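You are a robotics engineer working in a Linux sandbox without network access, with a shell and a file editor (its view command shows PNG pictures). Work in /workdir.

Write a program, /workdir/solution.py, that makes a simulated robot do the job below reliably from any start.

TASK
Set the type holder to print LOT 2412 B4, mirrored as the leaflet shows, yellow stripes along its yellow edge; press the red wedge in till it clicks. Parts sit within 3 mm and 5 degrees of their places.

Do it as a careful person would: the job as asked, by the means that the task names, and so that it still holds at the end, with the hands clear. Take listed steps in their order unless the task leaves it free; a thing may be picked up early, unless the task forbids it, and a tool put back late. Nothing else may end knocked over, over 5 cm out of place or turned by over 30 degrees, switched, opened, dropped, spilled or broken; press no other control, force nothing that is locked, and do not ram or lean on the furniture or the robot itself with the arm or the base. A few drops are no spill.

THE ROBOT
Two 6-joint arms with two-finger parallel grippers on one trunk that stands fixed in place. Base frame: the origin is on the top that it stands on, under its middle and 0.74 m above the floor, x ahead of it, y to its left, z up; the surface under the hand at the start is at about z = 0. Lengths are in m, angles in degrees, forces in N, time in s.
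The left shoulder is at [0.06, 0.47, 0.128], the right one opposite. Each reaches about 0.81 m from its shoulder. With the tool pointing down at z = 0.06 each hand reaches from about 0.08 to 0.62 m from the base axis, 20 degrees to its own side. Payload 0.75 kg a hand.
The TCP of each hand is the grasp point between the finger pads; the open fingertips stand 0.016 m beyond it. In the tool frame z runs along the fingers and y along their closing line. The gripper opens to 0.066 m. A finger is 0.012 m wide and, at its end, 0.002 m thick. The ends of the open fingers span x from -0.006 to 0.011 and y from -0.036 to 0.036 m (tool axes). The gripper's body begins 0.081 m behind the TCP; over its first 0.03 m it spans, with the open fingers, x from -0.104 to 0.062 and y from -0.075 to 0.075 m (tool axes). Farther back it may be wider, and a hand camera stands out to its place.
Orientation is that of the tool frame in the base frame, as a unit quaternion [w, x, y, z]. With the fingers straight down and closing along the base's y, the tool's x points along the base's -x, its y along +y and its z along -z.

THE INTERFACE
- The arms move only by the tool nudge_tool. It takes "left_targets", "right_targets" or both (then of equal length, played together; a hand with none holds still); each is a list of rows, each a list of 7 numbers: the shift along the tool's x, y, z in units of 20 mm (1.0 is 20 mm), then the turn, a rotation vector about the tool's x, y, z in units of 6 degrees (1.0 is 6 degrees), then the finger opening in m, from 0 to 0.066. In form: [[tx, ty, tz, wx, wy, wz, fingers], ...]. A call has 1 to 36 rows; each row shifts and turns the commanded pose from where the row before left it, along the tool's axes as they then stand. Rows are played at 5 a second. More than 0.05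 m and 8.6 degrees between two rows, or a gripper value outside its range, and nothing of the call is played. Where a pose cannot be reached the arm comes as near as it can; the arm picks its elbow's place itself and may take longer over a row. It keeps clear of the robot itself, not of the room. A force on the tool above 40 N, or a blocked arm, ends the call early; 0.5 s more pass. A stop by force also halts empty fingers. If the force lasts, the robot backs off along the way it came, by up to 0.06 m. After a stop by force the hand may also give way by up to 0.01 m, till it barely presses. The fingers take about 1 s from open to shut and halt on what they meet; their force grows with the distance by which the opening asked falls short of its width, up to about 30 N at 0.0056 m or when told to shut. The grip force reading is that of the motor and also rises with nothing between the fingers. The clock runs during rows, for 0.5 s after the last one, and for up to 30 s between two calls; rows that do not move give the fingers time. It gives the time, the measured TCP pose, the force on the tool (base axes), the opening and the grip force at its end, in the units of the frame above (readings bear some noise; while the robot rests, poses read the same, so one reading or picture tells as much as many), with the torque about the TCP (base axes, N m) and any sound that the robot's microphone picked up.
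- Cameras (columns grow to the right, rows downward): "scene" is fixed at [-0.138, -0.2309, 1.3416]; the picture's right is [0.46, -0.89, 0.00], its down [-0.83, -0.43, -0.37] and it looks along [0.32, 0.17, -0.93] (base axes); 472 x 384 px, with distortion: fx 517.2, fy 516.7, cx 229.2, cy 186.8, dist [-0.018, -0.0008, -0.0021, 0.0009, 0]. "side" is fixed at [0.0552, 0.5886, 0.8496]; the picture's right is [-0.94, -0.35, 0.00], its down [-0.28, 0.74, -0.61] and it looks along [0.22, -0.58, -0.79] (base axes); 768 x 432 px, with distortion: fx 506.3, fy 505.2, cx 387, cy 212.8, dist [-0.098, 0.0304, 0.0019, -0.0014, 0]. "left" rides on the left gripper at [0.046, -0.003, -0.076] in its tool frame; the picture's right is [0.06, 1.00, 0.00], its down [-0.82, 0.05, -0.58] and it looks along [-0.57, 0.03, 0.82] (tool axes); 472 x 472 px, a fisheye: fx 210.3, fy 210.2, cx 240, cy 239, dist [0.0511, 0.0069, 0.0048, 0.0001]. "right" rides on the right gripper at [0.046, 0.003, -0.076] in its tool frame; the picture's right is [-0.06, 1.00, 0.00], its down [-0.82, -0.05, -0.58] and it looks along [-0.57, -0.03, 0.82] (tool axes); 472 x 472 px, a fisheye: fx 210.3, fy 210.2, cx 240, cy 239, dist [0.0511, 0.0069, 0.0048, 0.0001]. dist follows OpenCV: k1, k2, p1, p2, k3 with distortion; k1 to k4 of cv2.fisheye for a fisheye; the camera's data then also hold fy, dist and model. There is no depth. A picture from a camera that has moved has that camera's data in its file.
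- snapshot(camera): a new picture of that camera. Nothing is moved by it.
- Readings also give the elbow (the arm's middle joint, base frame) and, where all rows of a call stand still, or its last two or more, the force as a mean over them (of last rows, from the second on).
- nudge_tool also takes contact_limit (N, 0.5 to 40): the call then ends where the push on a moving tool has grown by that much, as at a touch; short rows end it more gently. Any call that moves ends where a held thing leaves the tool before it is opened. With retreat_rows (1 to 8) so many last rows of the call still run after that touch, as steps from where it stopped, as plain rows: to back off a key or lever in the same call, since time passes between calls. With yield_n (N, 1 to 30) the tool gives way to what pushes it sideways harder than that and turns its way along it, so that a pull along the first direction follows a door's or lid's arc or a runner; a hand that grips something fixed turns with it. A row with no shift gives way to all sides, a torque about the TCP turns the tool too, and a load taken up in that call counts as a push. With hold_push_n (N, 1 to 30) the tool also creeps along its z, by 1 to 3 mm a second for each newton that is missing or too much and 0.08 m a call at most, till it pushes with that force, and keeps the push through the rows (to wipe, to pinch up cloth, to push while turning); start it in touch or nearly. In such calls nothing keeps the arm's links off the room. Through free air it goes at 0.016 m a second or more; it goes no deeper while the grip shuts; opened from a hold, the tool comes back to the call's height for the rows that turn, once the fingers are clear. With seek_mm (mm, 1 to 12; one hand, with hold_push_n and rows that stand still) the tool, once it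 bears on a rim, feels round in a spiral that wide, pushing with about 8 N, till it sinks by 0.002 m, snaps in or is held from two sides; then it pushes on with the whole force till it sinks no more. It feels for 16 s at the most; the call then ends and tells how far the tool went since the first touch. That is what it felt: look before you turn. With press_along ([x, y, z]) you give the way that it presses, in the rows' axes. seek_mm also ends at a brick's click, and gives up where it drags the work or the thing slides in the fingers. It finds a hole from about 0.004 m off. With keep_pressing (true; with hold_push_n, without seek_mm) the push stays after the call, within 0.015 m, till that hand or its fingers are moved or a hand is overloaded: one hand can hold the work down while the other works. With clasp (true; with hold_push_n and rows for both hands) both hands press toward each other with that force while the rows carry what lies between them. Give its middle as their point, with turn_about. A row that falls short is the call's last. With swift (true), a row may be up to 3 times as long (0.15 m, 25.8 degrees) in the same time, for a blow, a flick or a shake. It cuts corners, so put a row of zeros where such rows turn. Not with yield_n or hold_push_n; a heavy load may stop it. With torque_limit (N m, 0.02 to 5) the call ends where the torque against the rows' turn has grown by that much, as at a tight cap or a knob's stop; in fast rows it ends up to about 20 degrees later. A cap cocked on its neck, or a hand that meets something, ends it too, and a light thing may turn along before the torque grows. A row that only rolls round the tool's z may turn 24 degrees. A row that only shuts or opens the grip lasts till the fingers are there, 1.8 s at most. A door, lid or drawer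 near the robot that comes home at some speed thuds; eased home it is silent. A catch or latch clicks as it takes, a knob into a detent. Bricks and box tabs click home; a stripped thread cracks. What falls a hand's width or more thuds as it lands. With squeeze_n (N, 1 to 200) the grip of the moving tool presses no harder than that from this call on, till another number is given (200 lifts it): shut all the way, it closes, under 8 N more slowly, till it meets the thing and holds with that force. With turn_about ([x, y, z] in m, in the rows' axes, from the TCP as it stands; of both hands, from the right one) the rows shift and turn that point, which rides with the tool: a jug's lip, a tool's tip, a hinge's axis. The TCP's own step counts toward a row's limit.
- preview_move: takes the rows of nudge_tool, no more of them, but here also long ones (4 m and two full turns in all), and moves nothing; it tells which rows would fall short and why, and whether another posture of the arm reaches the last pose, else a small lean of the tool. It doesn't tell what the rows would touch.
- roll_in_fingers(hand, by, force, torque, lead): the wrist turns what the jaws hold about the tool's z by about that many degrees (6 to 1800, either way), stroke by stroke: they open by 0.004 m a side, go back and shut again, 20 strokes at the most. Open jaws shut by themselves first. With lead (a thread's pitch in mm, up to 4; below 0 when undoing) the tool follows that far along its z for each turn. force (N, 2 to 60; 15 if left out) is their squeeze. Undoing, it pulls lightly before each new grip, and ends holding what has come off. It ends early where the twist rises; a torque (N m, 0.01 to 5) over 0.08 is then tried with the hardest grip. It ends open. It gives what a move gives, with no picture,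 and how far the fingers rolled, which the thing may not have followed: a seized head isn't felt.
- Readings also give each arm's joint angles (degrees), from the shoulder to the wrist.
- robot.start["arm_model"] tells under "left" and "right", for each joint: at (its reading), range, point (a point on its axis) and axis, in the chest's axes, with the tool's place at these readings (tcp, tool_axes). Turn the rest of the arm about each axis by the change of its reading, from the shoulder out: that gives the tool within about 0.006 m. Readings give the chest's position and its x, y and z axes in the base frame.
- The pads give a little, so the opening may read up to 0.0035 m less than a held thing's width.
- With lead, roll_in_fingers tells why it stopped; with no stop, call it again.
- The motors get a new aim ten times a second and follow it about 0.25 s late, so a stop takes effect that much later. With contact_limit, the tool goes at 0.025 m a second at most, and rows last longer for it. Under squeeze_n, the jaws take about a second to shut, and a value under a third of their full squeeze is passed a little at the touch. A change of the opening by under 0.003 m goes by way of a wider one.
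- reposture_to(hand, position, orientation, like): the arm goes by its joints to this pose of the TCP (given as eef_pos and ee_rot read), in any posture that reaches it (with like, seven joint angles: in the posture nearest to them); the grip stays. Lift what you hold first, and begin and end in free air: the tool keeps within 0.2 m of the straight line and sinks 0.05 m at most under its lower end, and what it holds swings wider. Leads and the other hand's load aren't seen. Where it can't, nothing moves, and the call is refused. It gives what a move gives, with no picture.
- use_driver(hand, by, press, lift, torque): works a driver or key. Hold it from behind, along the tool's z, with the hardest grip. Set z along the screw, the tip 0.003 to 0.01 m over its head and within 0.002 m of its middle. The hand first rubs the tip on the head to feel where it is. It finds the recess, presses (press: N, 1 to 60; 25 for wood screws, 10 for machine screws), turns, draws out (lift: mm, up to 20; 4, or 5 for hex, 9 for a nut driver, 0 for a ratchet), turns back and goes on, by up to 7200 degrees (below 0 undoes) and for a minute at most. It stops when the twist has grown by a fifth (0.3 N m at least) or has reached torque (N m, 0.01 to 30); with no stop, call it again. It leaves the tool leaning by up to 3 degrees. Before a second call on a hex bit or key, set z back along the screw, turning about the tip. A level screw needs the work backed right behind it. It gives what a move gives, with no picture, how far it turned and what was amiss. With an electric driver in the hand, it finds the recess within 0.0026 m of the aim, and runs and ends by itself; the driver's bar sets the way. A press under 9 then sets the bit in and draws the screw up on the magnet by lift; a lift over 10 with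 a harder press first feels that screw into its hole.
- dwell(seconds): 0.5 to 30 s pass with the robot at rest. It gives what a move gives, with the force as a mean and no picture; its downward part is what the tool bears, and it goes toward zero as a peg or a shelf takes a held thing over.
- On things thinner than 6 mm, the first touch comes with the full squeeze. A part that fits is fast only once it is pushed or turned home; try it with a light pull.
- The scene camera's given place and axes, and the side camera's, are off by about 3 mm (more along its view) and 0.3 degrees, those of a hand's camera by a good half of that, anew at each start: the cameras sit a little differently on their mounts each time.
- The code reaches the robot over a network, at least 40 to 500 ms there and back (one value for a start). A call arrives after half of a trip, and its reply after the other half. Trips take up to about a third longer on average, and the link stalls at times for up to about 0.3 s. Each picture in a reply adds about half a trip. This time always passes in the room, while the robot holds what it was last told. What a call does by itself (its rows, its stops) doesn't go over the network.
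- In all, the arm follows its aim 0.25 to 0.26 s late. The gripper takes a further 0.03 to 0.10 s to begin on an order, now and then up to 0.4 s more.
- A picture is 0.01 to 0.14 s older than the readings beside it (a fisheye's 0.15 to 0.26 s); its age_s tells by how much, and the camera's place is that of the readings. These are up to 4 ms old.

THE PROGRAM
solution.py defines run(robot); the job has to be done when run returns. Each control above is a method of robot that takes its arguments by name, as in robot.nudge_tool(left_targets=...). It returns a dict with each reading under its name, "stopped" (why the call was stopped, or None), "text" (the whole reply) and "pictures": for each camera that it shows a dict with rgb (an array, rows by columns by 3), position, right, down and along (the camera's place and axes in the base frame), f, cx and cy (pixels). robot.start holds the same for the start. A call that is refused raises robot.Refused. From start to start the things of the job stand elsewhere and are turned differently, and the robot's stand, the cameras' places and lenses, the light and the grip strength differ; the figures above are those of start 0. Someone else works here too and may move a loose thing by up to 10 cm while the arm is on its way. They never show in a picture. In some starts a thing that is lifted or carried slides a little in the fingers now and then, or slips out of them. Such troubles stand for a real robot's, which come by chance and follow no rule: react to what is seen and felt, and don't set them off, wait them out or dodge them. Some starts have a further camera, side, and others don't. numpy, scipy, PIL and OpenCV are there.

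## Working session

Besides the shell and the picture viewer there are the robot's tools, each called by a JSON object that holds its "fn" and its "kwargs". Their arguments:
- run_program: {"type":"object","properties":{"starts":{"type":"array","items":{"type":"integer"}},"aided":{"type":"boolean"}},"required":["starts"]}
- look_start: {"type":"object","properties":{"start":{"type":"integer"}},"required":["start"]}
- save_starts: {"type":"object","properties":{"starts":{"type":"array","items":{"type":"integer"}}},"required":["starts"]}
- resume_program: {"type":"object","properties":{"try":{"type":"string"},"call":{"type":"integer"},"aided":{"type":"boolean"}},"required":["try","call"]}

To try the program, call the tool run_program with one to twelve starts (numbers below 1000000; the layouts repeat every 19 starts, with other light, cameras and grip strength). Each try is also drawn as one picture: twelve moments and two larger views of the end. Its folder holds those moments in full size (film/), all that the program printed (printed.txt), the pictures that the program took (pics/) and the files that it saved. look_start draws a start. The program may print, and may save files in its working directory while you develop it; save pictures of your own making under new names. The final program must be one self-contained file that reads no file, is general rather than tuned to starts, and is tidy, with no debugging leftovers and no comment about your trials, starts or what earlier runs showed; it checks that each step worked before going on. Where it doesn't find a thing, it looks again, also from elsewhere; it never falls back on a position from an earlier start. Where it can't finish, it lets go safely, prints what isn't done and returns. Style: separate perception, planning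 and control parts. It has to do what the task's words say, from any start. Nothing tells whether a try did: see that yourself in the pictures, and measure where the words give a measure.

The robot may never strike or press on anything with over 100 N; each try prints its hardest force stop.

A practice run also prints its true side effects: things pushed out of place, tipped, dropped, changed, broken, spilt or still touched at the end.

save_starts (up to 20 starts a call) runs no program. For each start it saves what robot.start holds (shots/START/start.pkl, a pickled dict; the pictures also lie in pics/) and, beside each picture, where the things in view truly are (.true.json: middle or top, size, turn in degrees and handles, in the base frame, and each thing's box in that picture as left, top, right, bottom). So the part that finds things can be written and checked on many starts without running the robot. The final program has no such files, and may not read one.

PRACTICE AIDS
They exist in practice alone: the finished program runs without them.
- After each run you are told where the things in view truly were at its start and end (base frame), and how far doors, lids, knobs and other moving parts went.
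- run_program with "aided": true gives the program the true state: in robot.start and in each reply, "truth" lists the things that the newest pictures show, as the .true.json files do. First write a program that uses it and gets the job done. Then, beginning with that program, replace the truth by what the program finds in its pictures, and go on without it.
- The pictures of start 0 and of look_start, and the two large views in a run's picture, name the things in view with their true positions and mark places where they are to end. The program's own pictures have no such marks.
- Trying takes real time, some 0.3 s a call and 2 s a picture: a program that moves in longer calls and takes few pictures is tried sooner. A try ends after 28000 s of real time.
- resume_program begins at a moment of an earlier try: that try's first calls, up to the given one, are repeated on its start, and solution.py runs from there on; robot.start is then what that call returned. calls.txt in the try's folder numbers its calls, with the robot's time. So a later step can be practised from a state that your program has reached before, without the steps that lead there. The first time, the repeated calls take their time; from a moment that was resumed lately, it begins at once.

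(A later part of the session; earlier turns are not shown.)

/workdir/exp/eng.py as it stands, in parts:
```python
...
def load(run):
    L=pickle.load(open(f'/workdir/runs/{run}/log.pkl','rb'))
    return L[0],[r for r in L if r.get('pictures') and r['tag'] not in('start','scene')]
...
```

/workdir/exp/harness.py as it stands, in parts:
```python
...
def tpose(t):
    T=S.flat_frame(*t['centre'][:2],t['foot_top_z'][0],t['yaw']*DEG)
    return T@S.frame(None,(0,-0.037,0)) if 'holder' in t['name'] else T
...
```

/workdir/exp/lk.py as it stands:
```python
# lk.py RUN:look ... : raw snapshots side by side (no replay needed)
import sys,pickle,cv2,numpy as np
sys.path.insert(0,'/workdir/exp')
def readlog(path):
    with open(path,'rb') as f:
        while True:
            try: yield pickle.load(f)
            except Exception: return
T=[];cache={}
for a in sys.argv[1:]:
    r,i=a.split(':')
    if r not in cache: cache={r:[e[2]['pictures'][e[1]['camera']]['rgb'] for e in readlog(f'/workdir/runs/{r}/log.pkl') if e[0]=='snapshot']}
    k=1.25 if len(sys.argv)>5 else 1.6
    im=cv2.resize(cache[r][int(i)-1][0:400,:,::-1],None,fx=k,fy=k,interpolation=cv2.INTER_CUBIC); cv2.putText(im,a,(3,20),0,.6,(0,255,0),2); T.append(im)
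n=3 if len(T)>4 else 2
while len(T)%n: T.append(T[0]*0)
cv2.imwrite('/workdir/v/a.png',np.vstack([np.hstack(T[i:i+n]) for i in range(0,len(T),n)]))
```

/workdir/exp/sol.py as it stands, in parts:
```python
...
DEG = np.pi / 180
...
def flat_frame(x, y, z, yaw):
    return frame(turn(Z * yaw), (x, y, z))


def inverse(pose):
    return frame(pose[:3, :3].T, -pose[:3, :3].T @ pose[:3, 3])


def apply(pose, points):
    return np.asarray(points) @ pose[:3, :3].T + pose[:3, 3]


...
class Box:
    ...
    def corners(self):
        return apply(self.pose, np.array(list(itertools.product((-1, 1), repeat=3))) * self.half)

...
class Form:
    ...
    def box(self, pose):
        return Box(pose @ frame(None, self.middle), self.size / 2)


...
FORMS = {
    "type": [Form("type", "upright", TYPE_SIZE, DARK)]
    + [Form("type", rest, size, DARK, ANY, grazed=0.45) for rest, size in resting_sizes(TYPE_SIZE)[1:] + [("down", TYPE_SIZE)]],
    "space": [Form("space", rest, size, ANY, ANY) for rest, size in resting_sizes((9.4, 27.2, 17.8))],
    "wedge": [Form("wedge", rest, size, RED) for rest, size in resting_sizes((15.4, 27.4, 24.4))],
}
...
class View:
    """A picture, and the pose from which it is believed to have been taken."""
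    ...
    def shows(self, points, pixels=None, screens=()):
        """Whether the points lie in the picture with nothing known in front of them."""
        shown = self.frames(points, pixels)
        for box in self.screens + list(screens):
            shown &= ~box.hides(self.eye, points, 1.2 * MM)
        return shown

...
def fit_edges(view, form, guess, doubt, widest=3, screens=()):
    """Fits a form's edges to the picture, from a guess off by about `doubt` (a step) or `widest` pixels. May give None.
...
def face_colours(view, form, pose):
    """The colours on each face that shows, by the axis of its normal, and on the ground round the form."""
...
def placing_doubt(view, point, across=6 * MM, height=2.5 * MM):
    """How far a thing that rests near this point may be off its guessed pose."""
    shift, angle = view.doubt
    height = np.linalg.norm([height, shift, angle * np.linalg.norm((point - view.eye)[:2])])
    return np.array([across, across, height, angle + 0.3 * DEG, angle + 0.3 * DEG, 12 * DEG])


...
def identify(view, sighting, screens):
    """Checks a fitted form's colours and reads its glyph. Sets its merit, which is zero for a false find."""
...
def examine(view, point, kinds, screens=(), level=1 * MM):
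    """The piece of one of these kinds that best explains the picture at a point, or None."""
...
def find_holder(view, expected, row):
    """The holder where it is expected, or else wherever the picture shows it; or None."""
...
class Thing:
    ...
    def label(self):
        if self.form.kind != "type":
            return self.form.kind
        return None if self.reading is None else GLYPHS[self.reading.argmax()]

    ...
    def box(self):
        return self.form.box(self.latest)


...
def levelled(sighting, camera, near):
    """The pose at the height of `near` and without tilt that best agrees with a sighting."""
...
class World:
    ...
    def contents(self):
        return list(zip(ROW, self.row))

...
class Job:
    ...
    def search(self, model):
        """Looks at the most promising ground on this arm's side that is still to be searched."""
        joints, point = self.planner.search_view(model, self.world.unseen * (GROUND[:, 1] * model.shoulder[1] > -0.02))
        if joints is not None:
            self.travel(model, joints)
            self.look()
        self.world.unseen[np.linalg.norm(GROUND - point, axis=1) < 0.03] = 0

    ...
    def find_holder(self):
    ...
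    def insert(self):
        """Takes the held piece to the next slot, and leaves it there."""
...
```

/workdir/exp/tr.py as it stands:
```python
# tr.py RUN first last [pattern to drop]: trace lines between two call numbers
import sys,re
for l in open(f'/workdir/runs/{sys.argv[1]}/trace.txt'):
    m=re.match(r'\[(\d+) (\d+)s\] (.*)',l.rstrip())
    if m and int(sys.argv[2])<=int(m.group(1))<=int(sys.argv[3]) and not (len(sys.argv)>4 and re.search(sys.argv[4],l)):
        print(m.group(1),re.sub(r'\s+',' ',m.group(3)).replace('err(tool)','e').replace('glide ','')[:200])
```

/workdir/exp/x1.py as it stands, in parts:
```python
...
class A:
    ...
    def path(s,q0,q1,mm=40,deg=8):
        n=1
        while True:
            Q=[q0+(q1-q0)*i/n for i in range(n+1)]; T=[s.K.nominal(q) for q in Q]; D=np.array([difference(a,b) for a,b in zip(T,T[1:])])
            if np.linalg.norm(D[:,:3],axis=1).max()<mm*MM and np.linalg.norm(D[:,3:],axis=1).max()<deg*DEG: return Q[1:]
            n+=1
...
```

View /workdir/v/a.png

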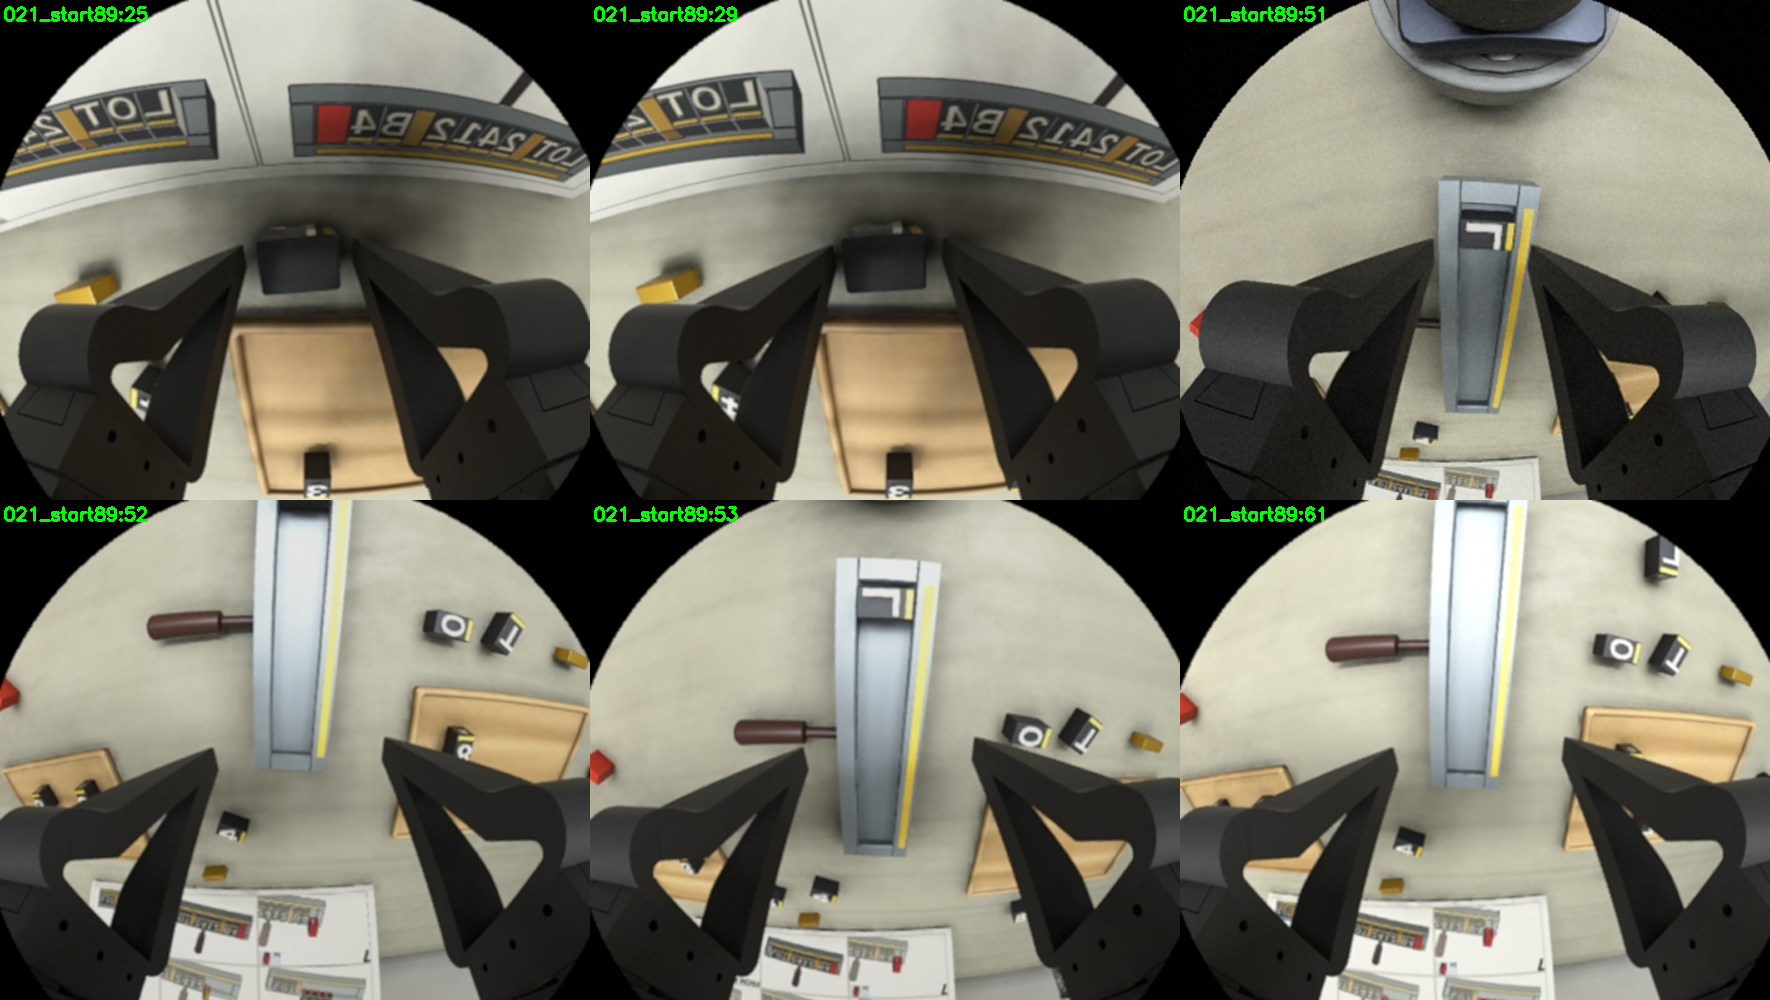

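```bash
cd /workdir; cat > exp/views.py <<'E'
"""looks of a dev run from its checkpoints: yields dict(n, view, job (checkpoint before), after (checkpoint after), truth)"""
import sys,glob,pickle,re; sys.path.insert(0,'/workdir/exp')
import numpy as np, harness as H
S=H.S
def it(path):
    with open(path,'rb') as f:
        while True:
            try: yield pickle.load(f)
            except Exception: return
def looks(run):
    run=f'/workdir/runs/{run}' if not run.startswith('/') else run
    cks={int(re.search(r'ck(\d+)',f).group(1)):f for f in glob.glob(run+'/ck*.pkl')}
    pend=[]; n=0; before=None
    for i,e in enumerate(it(run+'/log.pkl')):
        if e[0]=='snapshot': n+=1; pend.append((n,e[2]['pictures'][e[1]['camera']],e[2].get('truth',[])))
        if i in cks:
            job=H.U(open(cks[i],'rb')).load()
            for (k,pic,truth),old in list(zip(pend[::-1],job.world.views[::-1]))[::-1]:
                v=S.View(pic,old.pose,old.doubt); v.fingers,v.load,v.screens=old.fingers,old.load,old.screens
                yield dict(n=k,name=f'{run.split("/")[-1]}:{k}',view=v,job=before,after=job,truth=truth,pic=pic)
            pend=[]; before=job
def runs(*pats): return [r for p in pats for r in sorted(glob.glob(f'/workdir/runs/{p}*'))]
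E
cat > exp/mkstray.py <<'E'
from views import *
out=[]
for run in runs(*sys.argv[1:]):
  for d in looks(run):
    v=d['view']
    if d['job'] is None or v.load is not None: continue
    w=d['job'].world; hs=[h for h in d['truth'] if 'holder' in h['name']]
    if not hs or w.holder is None or np.linalg.norm(v.eye-w.holder.latest[:3,3])>.23 or v.eye[2]<.13: continue
    s=S.find_holder(v,w.holder.latest,w.contents())
    if s is None: continue
    inside=[(H.label(t),(S.apply(S.inverse(H.tpose(hs[0])),t['centre'])*1e3).round(),t['tilt']) for t in d['truth'] if H.label(t)]
    inside=[a for a in inside if abs(a[1][0])<103 and abs(a[1][1])<26]
    end=w.row[-1]/S.MM if w.row else 99
    extra=[a for a in inside if a[1][0]<end-7]
    out.append(dict(name=d['name'],picture=d['pic'],pose=v.pose,fingers=v.fingers,holder=S.levelled(s,v.pose,w.holder.latest),row=w.contents(),inside=inside,extra=extra))
pickle.dump(out,open(f'/workdir/exp/stray_{sys.argv[1]}.pkl','wb')); print(len(out))
E
export OMP_NUM_THREADS=1 OPENBLAS_NUM_THREADS=1; cd exp; time (python3 mkstray.py 021 & python3 mkstray.py 020 019; wait)
```

```text
167
223
real	0m43.586s
user	1m15.288s
sys	0m3.611s
```

```bash
cd /workdir; python3 exp/tr.py 021_start91 100 960 "glide|permits|fingers|^\S+  " | cut -c1-170 | awk 'NR<22 || NR>58' | head -120
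```

```text
103 look#35 as_pla l [129 298 28] d=1.1/0.20 T
104 forget T [124.3 305.0 2.7 113.1]
106 TEXT stopped in row 9 (left hand): the held thing left the tool; the commanded pose is now the measured one ['stopped in row 9 (left hand): the held thing left the to
106 == advance 2 [-0.5 -0.7] real 553s cpu 62s
107 look#36 check_ l [184 148 91] d=0.8/0.20
110 look#37 view r [312 -200 94] d=0.5/0.20 2 H[296.8 -91.1 0.0 -90.1]
110  row ++ [-0.5 -0.7]
113 look#38 view l [285 -99 127] d=0.5/0.19 4,2,3 H[296.7 -90.7 0.0 -90.1]
115 look#39 search l [181 96 158] d=0.7/0.18 7,1,8 H[296.8 -91.2 0.0 -90.2]
117 look#40 search l [181 302 165] d=1.1/0.19 space
119 look#41 search l [93 114 140] d=0.8/0.24 8
121 look#42 search l [206 253 149] d=0.9/0.18 7,8,space
124 look#43 search r [81 -125 153] d=0.8/0.21 H[296.8 -90.8 0.0 -90.2]
126 look#44 search r [420 -158 160] d=0.6/0.17 2,2,3,None:down H[297.1 -91.0 0.0 -90.1]
128 look#45 view r [347 -111 91] d=0.4/0.17 2 H[297.0 -90.9 0.0 -90.1]
128 forget None:down [326.5 -110.4 2.5 0.4]
128 PRINT Trying again: no way to move 'T'
128 == advance 2 [-0.5 -0.7] real 650s cpu 75s
130 look#46 search r [275 -120 161] d=0.4/0.16 1,8,3 H[297.0 -90.8 0.0 -90.1]
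132 look#47 search r [464 -140 159] d=0.5/0.18 4,2,2 H[297.2 -90.9 0.0 -90.3]
134 look#48 search r [269 -180 161] d=0.5/0.16 1,2,5,3 H[297.0 -91.0 0.0 -90.1]
218 look#86 view l [136 292 76] d=0.9/0.16 8
221 forget None:end [167.1 232.8 1.9 131.4]
221 look#87 view l [111 250 84] d=0.9/0.18 space
223 look#88 search l [182 198 157] d=0.7/0.16 8,space H[297.0 -90.9 0.0 -90.1]
225 look#89 search l [100 366 160] d=0.8/0.19 space,None:down
227 pick None:down [164.6 235.6 2.7 38.7] left lean 34 swing 0 open 42 cost 4.1 -> [170.0 180.0 7.7 0.0] tilt 79
230 forget None:down [164.6 235.6 2.7 38.7]
230 look#90 as_pla l [171 242 45] d=0.7/0.20
230 == advance 2 [-0.5 -0.7] real 1067s cpu 133s
233 look#91 search l [199 262 160] d=0.7/0.18 8,space,None:end
235 forget None:end [168.5 231.0 1.4 129.5]
235 look#92 view l [213 206 88] d=0.6/0.17 space
237 look#93 search l [99 275 152] d=0.7/0.18 None:end
239 forget None:end [167.4 231.3 1.5 132.3]
239 look#94 view l [170 180 86] d=0.6/0.18 7,8
241 look#95 search l [136 200 162] d=0.6/0.16 7,8,None:end
296 pick None:end [167.0 232.4 1.6 130.6] left lean 0 swing 0 open 30 cost 4.0 -> [180.0 -80.0 0.0 -120.0] tilt 0
299 forget None:end [167.0 232.4 1.6 130.6]
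299 look#96 as_pla l [170 230 50] d=0.7/0.15 8 H[296.8 -91.3 0.0 -90.2]
299 == advance 2 [-0.5 -0.7] real 1143s cpu 145s
302 look#97 search l [161 286 163] d=0.7/0.18 space,None:end
355 pick None:end [169.3 231.1 1.4 130.4] left lean 0 swing 0 open 30 cost 4.0 -> [180.0 -80.0 0.0 -120.0] tilt 0
358 forget None:end [169.3 231.1 1.4 130.4]
358 look#98 as_pla l [171 230 50] d=0.7/0.15 8 H[296.5 -91.4 0.0 -90.6]
358 == advance 2 [-0.5 -0.7] real 1185s cpu 153s
361 look#99 search l [171 286 159] d=0.8/0.16
363 look#100 search l [222 139 156] d=0.5/0.15 1,8,space,None:end H[297.0 -90.7 0.0 -90.2]
418 pick None:end [169.7 229.9 2.4 128.8] left lean 0 swing 0 open 30 cost 4.0 -> [180.0 -80.0 0.0 -120.0] tilt 0
421 forget None:end [169.7 229.9 2.4 128.8]
421 look#101 as_pla l [173 229 50] d=0.6/0.15 8 H[296.3 -91.5 0.0 -90.9]
421 == advance 2 [-0.5 -0.7] real 1229s cpu 161s
424 look#102 search l [108 267 157] d=0.7/0.16
426 look#103 search l [159 203 156] d=0.6/0.17 space
428 look#104 search l [166 372 164] d=0.8/0.18 space,None:side
430 pick None:side [169.3 228.6 1.6 26.0] left lean 34 swing 0 open 42 cost 3.4 -> [167.7 180.0 10.0 0.0] tilt 79
433 forget None:side [169.3 228.6 1.6 26.0]
433 look#105 as_pla l [178 232 42] d=0.6/0.18
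433 == advance 2 [-0.5 -0.7] real 1264s cpu 166s
436 look#106 search l [120 198 160] d=0.6/0.16 8,None:end H[297.0 -90.7 0.0 -90.1]
491 pick None:end [167.5 232.1 2.1 129.9] left lean 0 swing 0 open 30 cost 4.0 -> [180.0 -80.0 0.0 -120.0] tilt 0
494 forget None:end [167.5 232.0 2.1 129.9]
494 look#107 as_pla l [170 231 51] d=0.6/0.15 8 H[296.7 -91.6 0.0 -90.5]
494 == advance 2 [-0.5 -0.7] real 1313s cpu 173s
497 look#108 search l [207 240 159] d=0.6/0.16 7,space
499 look#109 search l [23 244 161] d=0.7/0.20 None:end
554 pick None:end [166.6 232.0 1.8 130.6] left lean 0 swing 0 open 30 cost 4.0 -> [180.0 -80.0 0.0 -120.0] tilt 0
557 forget None:end [166.6 232.0 1.8 130.6]
557 look#110 as_pla l [170 231 51] d=0.6/0.15 8
557 == advance 2 [-0.5 -0.7] real 1364s cpu 181s
560 look#111 search l [108 269 159] d=0.7/0.16
562 look#112 search l [245 179 154] d=0.5/0.16 7,1 H[297.0 -90.2 0.0 -90.0]
564 look#113 search l [121 156 160] d=0.6/0.15 1,8,None:end H[297.0 -90.9 0.0 -90.3]
619 pick None:end [166.6 232.1 1.8 130.1] left lean 0 swing 0 open 30 cost 4.0 -> [180.0 -80.0 0.0 -120.0] tilt 0
622 forget None:end [166.6 232.1 1.7 130.1]
622 look#114 as_pla l [169 229 50] d=0.6/0.15 8 H[296.6 -91.9 0.0 -90.6]
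622 == advance 2 [-0.5 -0.7] real 1415s cpu 191s
625 look#115 search l [170 312 150] d=0.7/0.17 8,None:end
678 pick None:end [167.3 231.4 1.4 131.0] left lean 0 swing 0 open 30 cost 4.0 -> [180.0 -80.0 0.0 -120.0] tilt 0
681 forget None:end [167.3 231.4 1.4 131.0]
681 look#116 as_pla l [169 230 50] d=0.6/0.15 8
681 == advance 2 [-0.5 -0.7] real 1448s cpu 196s
684 look#117 search l [120 263 161] d=0.6/0.17 None:end
739 pick None:end [167.2 232.3 1.7 130.0] left lean 0 swing 0 open 30 cost 4.0 -> [180.0 -80.0 0.0 -120.0] tilt 0
742 look#118 as_pla l [169 229 51] d=0.6/0.15 8,None:end H[296.7 -91.6 0.0 -90.5]
746 forget None:end [167.1 233.0 0.5 130.9]
746 look#119 as_pla l [169 230 26] d=0.6/0.15
746 == advance 2 [-0.5 -0.7] real 1486s cpu 203s
749 look#120 search l [101 274 151] d=0.6/0.17 None:end
802 pick None:end [167.4 230.9 1.5 131.8] left lean 0 swing 0 open 30 cost 4.0 -> [180.0 -80.0 0.0 -120.0] tilt 0
805 forget None:end [167.4 230.9 1.5 131.8]
805 look#121 as_pla l [169 228 50] d=0.6/0.15 8
805 == advance 2 [-0.5 -0.7] real 1516s cpu 209s
808 look#122 search l [139 199 159] d=0.6/0.15 7,8,None:end
863 pick None:end [167.8 231.7 1.6 130.7] left lean 0 swing 0 open 30 cost 4.0 -> [180.0 -80.0 0.0 -120.0] tilt 0
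866 forget None:end [167.8 231.7 1.6 130.7]
866 look#123 as_pla l [171 229 49] d=0.6/0.15 8
866 == advance 2 [-0.5 -0.7] real 1544s cpu 215s
869 look#124 search l [159 286 161] d=0.6/0.17 space,None:end
924 pick None:end [168.6 231.4 1.4 130.1] left lean 0 swing 0 open 30 cost 4.0 -> [180.0 -80.0 0.0 -120.0] tilt 0
927 forget None:end [168.6 231.4 1.4 130.1]
927 look#125 as_pla l [171 228 50] d=0.6/0.14 8 H[296.7 -91.2 0.0 -90.5]
927 == advance 2 [-0.5 -0.7] real 1574s cpu 221s
930 look#126 search l [170 285 160] d=0.7/0.15
932 look#127 search l [200 115 158] d=0.5/0.14 7,1,8 H[297.0 -90.8 0.0 -90.1]
934 look#128 search l [53 296 164] d=0.7/0.17 None:end
936 pick None:end [167.1 233.2 1.6 -49.7] left lean 34 swing 0 open 30 cost 2.8 -> [173.5 180.0 10.0 0.0] tilt 79
939 look#129 as_pla l [174 228 50] d=0.6/0.15 None:end
943 look#130 as_pla l [173 225 23] d=0.6/0.15 None:end
944 forget None:end [167.5 232.5 0.7 -49.8]
947 look#131 put_do l [155 182 86] d=0.6/0.17 1,8,space H[297.1 -90.9 0.0 -90.3] load seat[-3.9 0.5 23.2] p34 inH[-273.0 -124.3 72.2 91.1]
954 look#132 put_do l [153 176 86] d=0.6/0.16 1,8,space H[297.1 -90.9 0.0 -90.2]
956 look#133 view l [144 180 111] d=0.5/0.16 T
956 == advance 2 [-0.5 -0.7] real 1622s cpu 230s
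956 pick T [158.2 177.7 0.0 -89.7] left lean 24 swing 0 open 42 cost 3.2 -> slot
959 look#134 as_pla l [157 187 47] d=0.5/0.16 8,T
```

```bash
cd /workdir; python3 exp/lk.py 021_start91:40 021_start91:42 021_start91:86 021_start91:90 021_start91:96 021_start91:119
```

```text
(no output)
```

View /workdir/v/a.png

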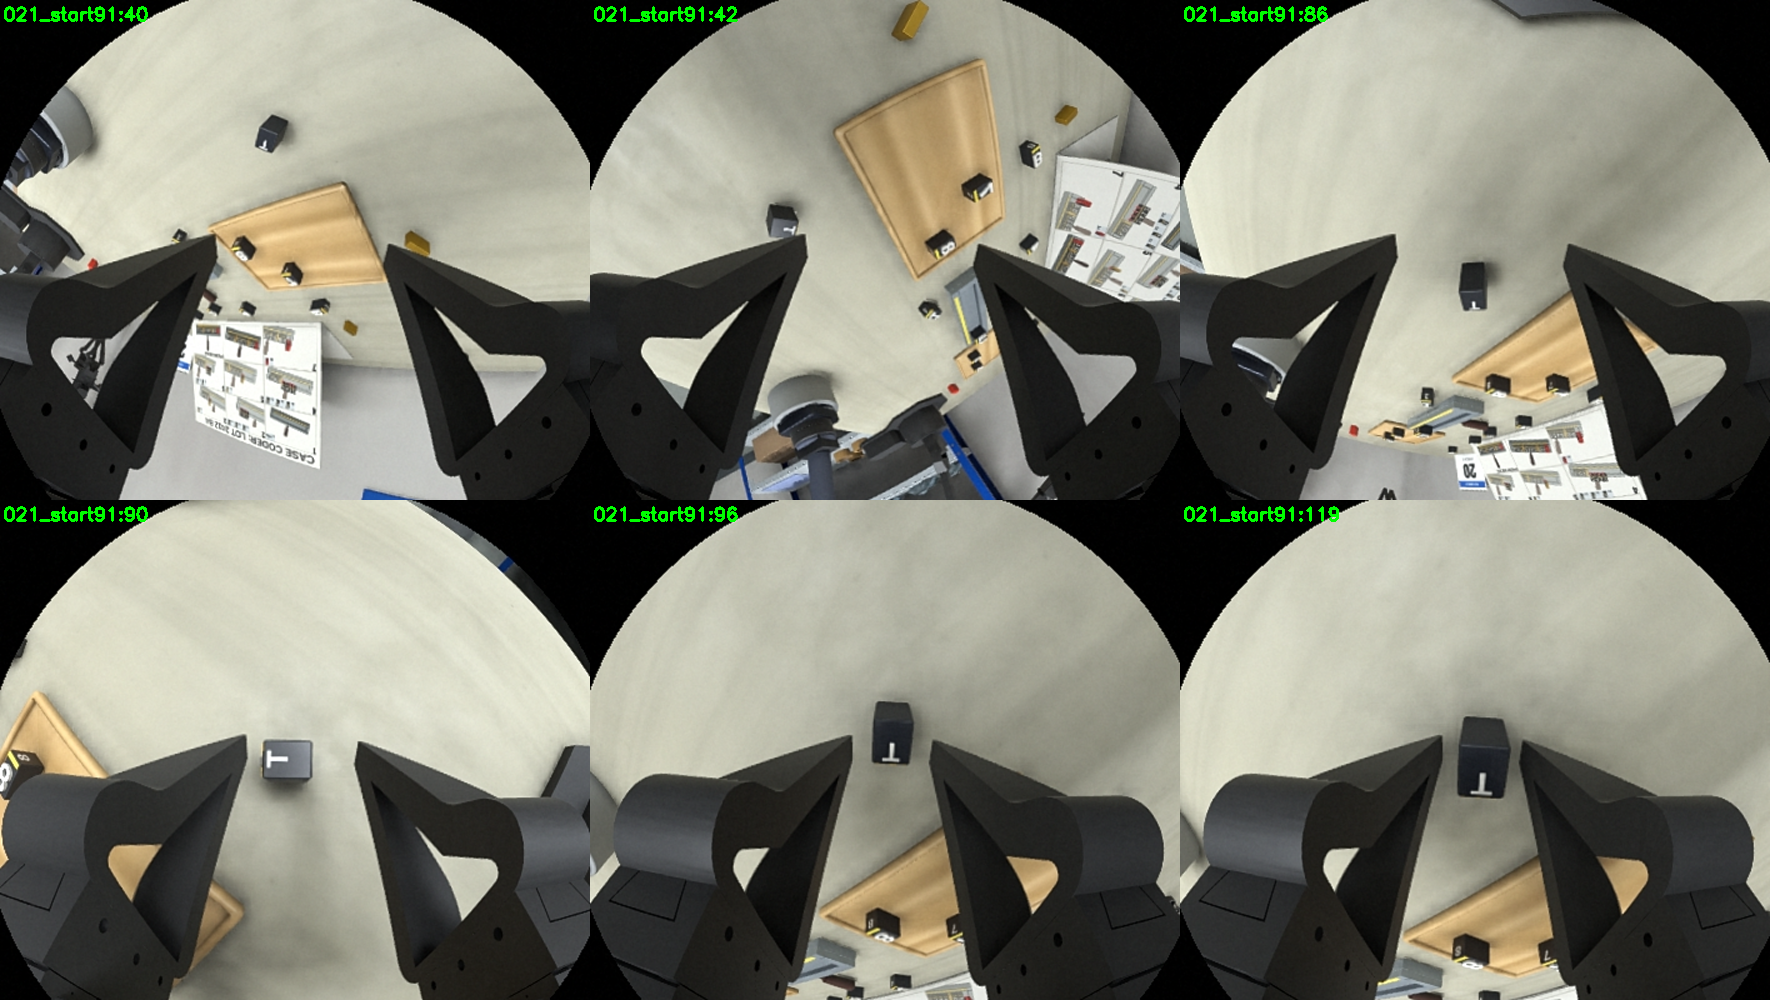

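```bash
cd /workdir; cat > exp/t29.py <<'E'
from views import *
from sol import *
from builtins import print
np.set_printoptions(precision=2,suppress=True,formatter=None)
for run,k,pose,ns in ('021_start91',2,flat_frame(.1672,.2325,.001,130.5*DEG),range(36,131)),('021_start89',1,flat_frame(.4441,-.2326,-.001,4*DEG),range(20,35)):
  form=FORMS['type'][k]
  for d in looks(run):
    v=d['view']; r=pose[:3,3]-v.eye
    if d['n'] not in ns or np.linalg.norm(r)>.3 or not v.shows(form.box(pose).corners()).all() or -r[2]<.7*np.linalg.norm(r): continue
    s=fit_edges(v,form,pose,placing_doubt(v,pose[:3,3]),4)
    if s is None: continue
    identify(v,s,()); faces,g=face_colours(v,form,s.pose); g=np.percentile(g,65,0); top=faces.get(2)
    e=examine(v,pose[:3,3]+.011*Z,['type'])
    print(d['n'],f'd{s.distance:.2f} sup {s.support:.2f} weak {s.weakest:.2f} merit {s.merit:.2f} top',np.percentile(top[:,0],[15,50,65,75,90]).round(),'y %.2f'%np.median(top[:,1]),'ground %.0f %.2f'%tuple(g[:2]),'ex',e and (e.form.rest,round(e.merit,2)))
E
cd exp; python3 t29.py
```

```text
36 d0.19 sup 0.88 weak 0.85 merit 0.00 top [ 85.  87.  90.  93. 192.] y -0.10 ground 209 0.08 ex None
40 d0.25 sup 0.79 weak 0.51 merit 0.00 top [ 82.  84.  84.  90. 149.] y -0.11 ground 216 0.08 ex None
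74 d0.26 sup 0.74 weak 0.45 merit 0.00 top [ 71.  73.  75.  83. 131.] y -0.10 ground 185 0.08 ex None
77 d0.25 sup 0.61 weak 0.30 merit 0.00 top [274. 279. 279. 280. 280.] y -0.00 ground 210 0.08 ex None
79 d0.28 sup 0.86 weak 0.83 merit 0.00 top [ 82.  83.  84. 104. 157.] y -0.06 ground 186 0.09 ex None
85 d0.28 sup 0.82 weak 0.63 merit 0.76 top [153. 181. 188. 191. 201.] y -0.05 ground 209 0.08 ex ('end', np.float64(0.76))
86 d0.19 sup 0.72 weak 0.47 merit 0.66 top [ 81.  83.  84.  85. 146.] y -0.08 ground 186 0.09 ex ('end', np.float64(0.66))
87 d0.19 sup 0.78 weak 0.46 merit 0.72 top [ 75.  76.  77.  83. 135.] y -0.05 ground 159 0.09 ex None
88 d0.23 sup 0.84 weak 0.75 merit 0.00 top [ 86.  91.  94.  97. 170.] y -0.08 ground 200 0.08 ex None
90 d0.13 sup 0.90 weak 0.89 merit 0.84 top [132. 146. 154. 157. 202.] y -0.06 ground 222 0.08 ex ('end', np.float64(0.84))
91 d0.24 sup 0.80 weak 0.77 merit 0.74 top [120. 127. 132. 134. 184.] y -0.06 ground 212 0.08 ex ('end', np.float64(0.74))
92 d0.19 sup 0.81 weak 0.64 merit 0.00 top [164. 189. 203. 215. 228.] y -0.06 ground 187 0.07 ex None
93 d0.24 sup 0.77 weak 0.60 merit 0.71 top [ 98. 113. 118. 120. 158.] y -0.04 ground 168 0.08 ex ('end', np.float64(0.71))
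94 d0.19 sup 0.88 weak 0.81 merit 0.00 top [ 90. 100. 101. 105. 210.] y -0.08 ground 199 0.08 ex None
95 d0.24 sup 0.81 weak 0.56 merit 0.75 top [ 89.  97. 100. 102. 124.] y -0.06 ground 190 0.08 ex ('end', np.float64(0.76))
96 d0.13 sup 0.74 weak 0.10 merit 0.00 top [55. 59. 61. 61. 68.] y -0.11 ground 184 0.08 ex None
97 d0.24 sup 0.82 weak 0.77 merit 0.76 top [110. 114. 118. 120. 182.] y -0.07 ground 214 0.08 ex ('end', np.float64(0.75))
98 d0.13 sup 0.70 weak 0.01 merit 0.00 top [57. 63. 66. 69. 80.] y -0.11 ground 202 0.08 ex None
99 d0.24 sup 0.75 weak 0.44 merit 0.00 top [ 90.  91.  92. 103. 168.] y -0.11 ground 236 0.08 ex None
100 d0.24 sup 0.84 weak 0.80 merit 0.78 top [166. 195. 201. 207. 256.] y -0.06 ground 217 0.07 ex None
101 d0.13 sup 0.71 weak 0.01 merit 0.00 top [61. 65. 69. 73. 80.] y -0.11 ground 209 0.08 ex None
102 d0.24 sup 0.80 weak 0.60 merit 0.00 top [ 69.  71.  72.  76. 136.] y -0.09 ground 170 0.08 ex None
103 d0.24 sup 0.83 weak 0.76 merit 0.77 top [138. 155. 168. 176. 222.] y -0.06 ground 194 0.08 ex ('end', np.float64(0.77))
104 d0.28 sup 0.76 weak 0.61 merit 0.00 top [ 77.  79.  80.  99. 155.] y -0.11 ground 208 0.08 ex ('side', np.float64(0.62))
105 d0.13 sup 0.89 weak 0.87 merit 0.83 top [194. 226. 238. 254. 274.] y -0.05 ground 240 0.08 ex ('end', np.float64(0.83))
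106 d0.24 sup 0.75 weak 0.42 merit 0.69 top [122. 147. 160. 167. 190.] y -0.05 ground 191 0.08 ex ('end', np.float64(0.69))
107 d0.13 sup 0.72 weak 0.05 merit 0.00 top [56. 62. 65. 66. 70.] y -0.11 ground 200 0.08 ex None
108 d0.23 sup 0.77 weak 0.40 merit 0.00 top [ 98. 111. 113. 118. 190.] y -0.07 ground 213 0.08 ex None
109 d0.26 sup 0.78 weak 0.39 merit 0.72 top [ 77.  79.  79.  81. 120.] y -0.07 ground 168 0.08 ex ('end', np.float64(0.72))
110 d0.13 sup 0.73 weak 0.06 merit 0.00 top [58. 62. 64. 67. 78.] y -0.11 ground 199 0.08 ex None
111 d0.24 sup 0.81 weak 0.54 merit 0.00 top [ 73.  74.  75.  79. 140.] y -0.09 ground 180 0.08 ex None
112 d0.24 sup 0.84 weak 0.79 merit 0.00 top [197. 218. 222. 226. 255.] y -0.05 ground 206 0.07 ex None
113 d0.26 sup 0.84 weak 0.69 merit 0.00 top [ 84.  85.  87. 100. 152.] y -0.08 ground 195 0.08 ex ('end', np.float64(0.78))
114 d0.13 sup 0.73 weak 0.13 merit 0.00 top [57. 61. 63. 64. 74.] y -0.10 ground 193 0.08 ex None
115 d0.24 sup 0.83 weak 0.72 merit 0.77 top [137. 144. 146. 149. 205.] y -0.04 ground 210 0.08 ex ('end', np.float64(0.77))
116 d0.13 sup 0.71 weak 0.03 merit 0.00 top [56. 60. 62. 63. 77.] y -0.11 ground 193 0.08 ex None
117 d0.24 sup 0.86 weak 0.82 merit 0.80 top [104. 106. 108. 109. 149.] y -0.06 ground 194 0.08 ex ('end', np.float64(0.8))
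118 d0.13 sup 0.73 weak 0.09 merit 0.00 top [57. 62. 64. 66. 72.] y -0.11 ground 195 0.08 ex None
119 d0.11 sup 0.69 weak 0.06 merit 0.00 top [50. 55. 57. 58. 62.] y -0.11 ground 188 0.08 ex None
120 d0.24 sup 0.81 weak 0.73 merit 0.75 top [112. 130. 132. 134. 180.] y -0.04 ground 179 0.08 ex ('end', np.float64(0.75))
121 d0.13 sup 0.74 weak 0.11 merit 0.00 top [59. 64. 65. 67. 76.] y -0.11 ground 197 0.08 ex None
122 d0.23 sup 0.80 weak 0.51 merit 0.74 top [ 86.  93.  95.  99. 150.] y -0.07 ground 181 0.08 ex ('end', np.float64(0.74))
123 d0.13 sup 0.74 weak 0.10 merit 0.00 top [59. 63. 66. 69. 74.] y -0.11 ground 199 0.08 ex None
124 d0.24 sup 0.84 weak 0.80 merit 0.78 top [102. 110. 112. 113. 163.] y -0.07 ground 204 0.08 ex ('end', np.float64(0.78))
125 d0.13 sup 0.62 weak 0.12 merit 0.00 top [ 58.  61.  63.  65. 102.] y -0.11 ground 194 0.08 ex None
126 d0.24 sup 0.76 weak 0.48 merit 0.00 top [ 77.  79.  80.  83. 140.] y -0.10 ground 203 0.08 ex None
127 d0.25 sup 0.56 weak 0.35 merit 0.50 top [129. 148. 161. 165. 202.] y -0.06 ground 201 0.07 ex ('end', np.float64(0.69))
128 d0.28 sup 0.85 weak 0.70 merit 0.79 top [ 81.  83.  84.  86. 139.] y -0.08 ground 191 0.08 ex ('end', np.float64(0.8))
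129 d0.14 sup 0.72 weak 0.29 merit 0.66 top [175. 199. 214. 224. 257.] y -0.05 ground 211 0.08 ex None
130 d0.11 sup 0.89 weak 0.88 merit 0.00 top [136. 187. 207. 222. 262.] y -0.05 ground 159 0.08 ex None
20 d0.25 sup 0.82 weak 0.70 merit 0.82 top [107. 108. 109. 109. 110.] y -0.04 ground 190 0.10 ex ('side', np.float64(0.81))
23 d0.19 sup 0.71 weak 0.57 merit 0.71 top [74. 75. 75. 76. 76.] y -0.03 ground 157 0.12 ex ('side', np.float64(0.72))
24 d0.13 sup 0.65 weak 0.37 merit 0.65 top [70. 82. 86. 88. 90.] y -0.03 ground 178 0.10 ex ('side', np.float64(0.64))
25 d0.11 sup 0.64 weak 0.05 merit 0.00 top [54. 66. 69. 70. 72.] y -0.02 ground 130 0.09 ex None
26 d0.24 sup 0.64 weak 0.29 merit 0.64 top [117. 120. 122. 123. 126.] y -0.04 ground 186 0.09 ex ('side', np.float64(0.64))
27 d0.19 sup 0.67 weak 0.24 merit 0.67 top [77. 80. 81. 81. 82.] y -0.03 ground 161 0.12 ex ('side', np.float64(0.67))
28 d0.13 sup 0.68 weak 0.39 merit 0.68 top [64. 73. 76. 77. 82.] y -0.03 ground 148 0.10 ex ('side', np.float64(0.66))
29 d0.10 sup 0.58 weak 0.07 merit 0.00 top [49. 60. 65. 67. 69.] y -0.01 ground 115 0.09 ex None
30 d0.24 sup 0.60 weak 0.35 merit 0.60 top [126. 129. 130. 130. 132.] y -0.04 ground 189 0.09 ex ('side', np.float64(0.61))
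31 d0.19 sup 0.72 weak 0.34 merit 0.72 top [109. 110. 111. 111. 111.] y -0.05 ground 183 0.10 ex ('side', np.float64(0.73))
32 d0.18 sup 0.71 weak 0.56 merit 0.71 top [78. 81. 81. 82. 82.] y -0.04 ground 171 0.12 ex ('side', np.float64(0.71))
33 d0.13 sup 0.63 weak 0.36 merit 0.00 top [70. 83. 87. 88. 95.] y -0.03 ground 172 0.10 ex None
34 d0.11 sup 0.65 weak 0.22 merit 0.65 top [52. 61. 65. 66. 69.] y -0.02 ground 123 0.09 ex ('side', np.float64(0.64))
```

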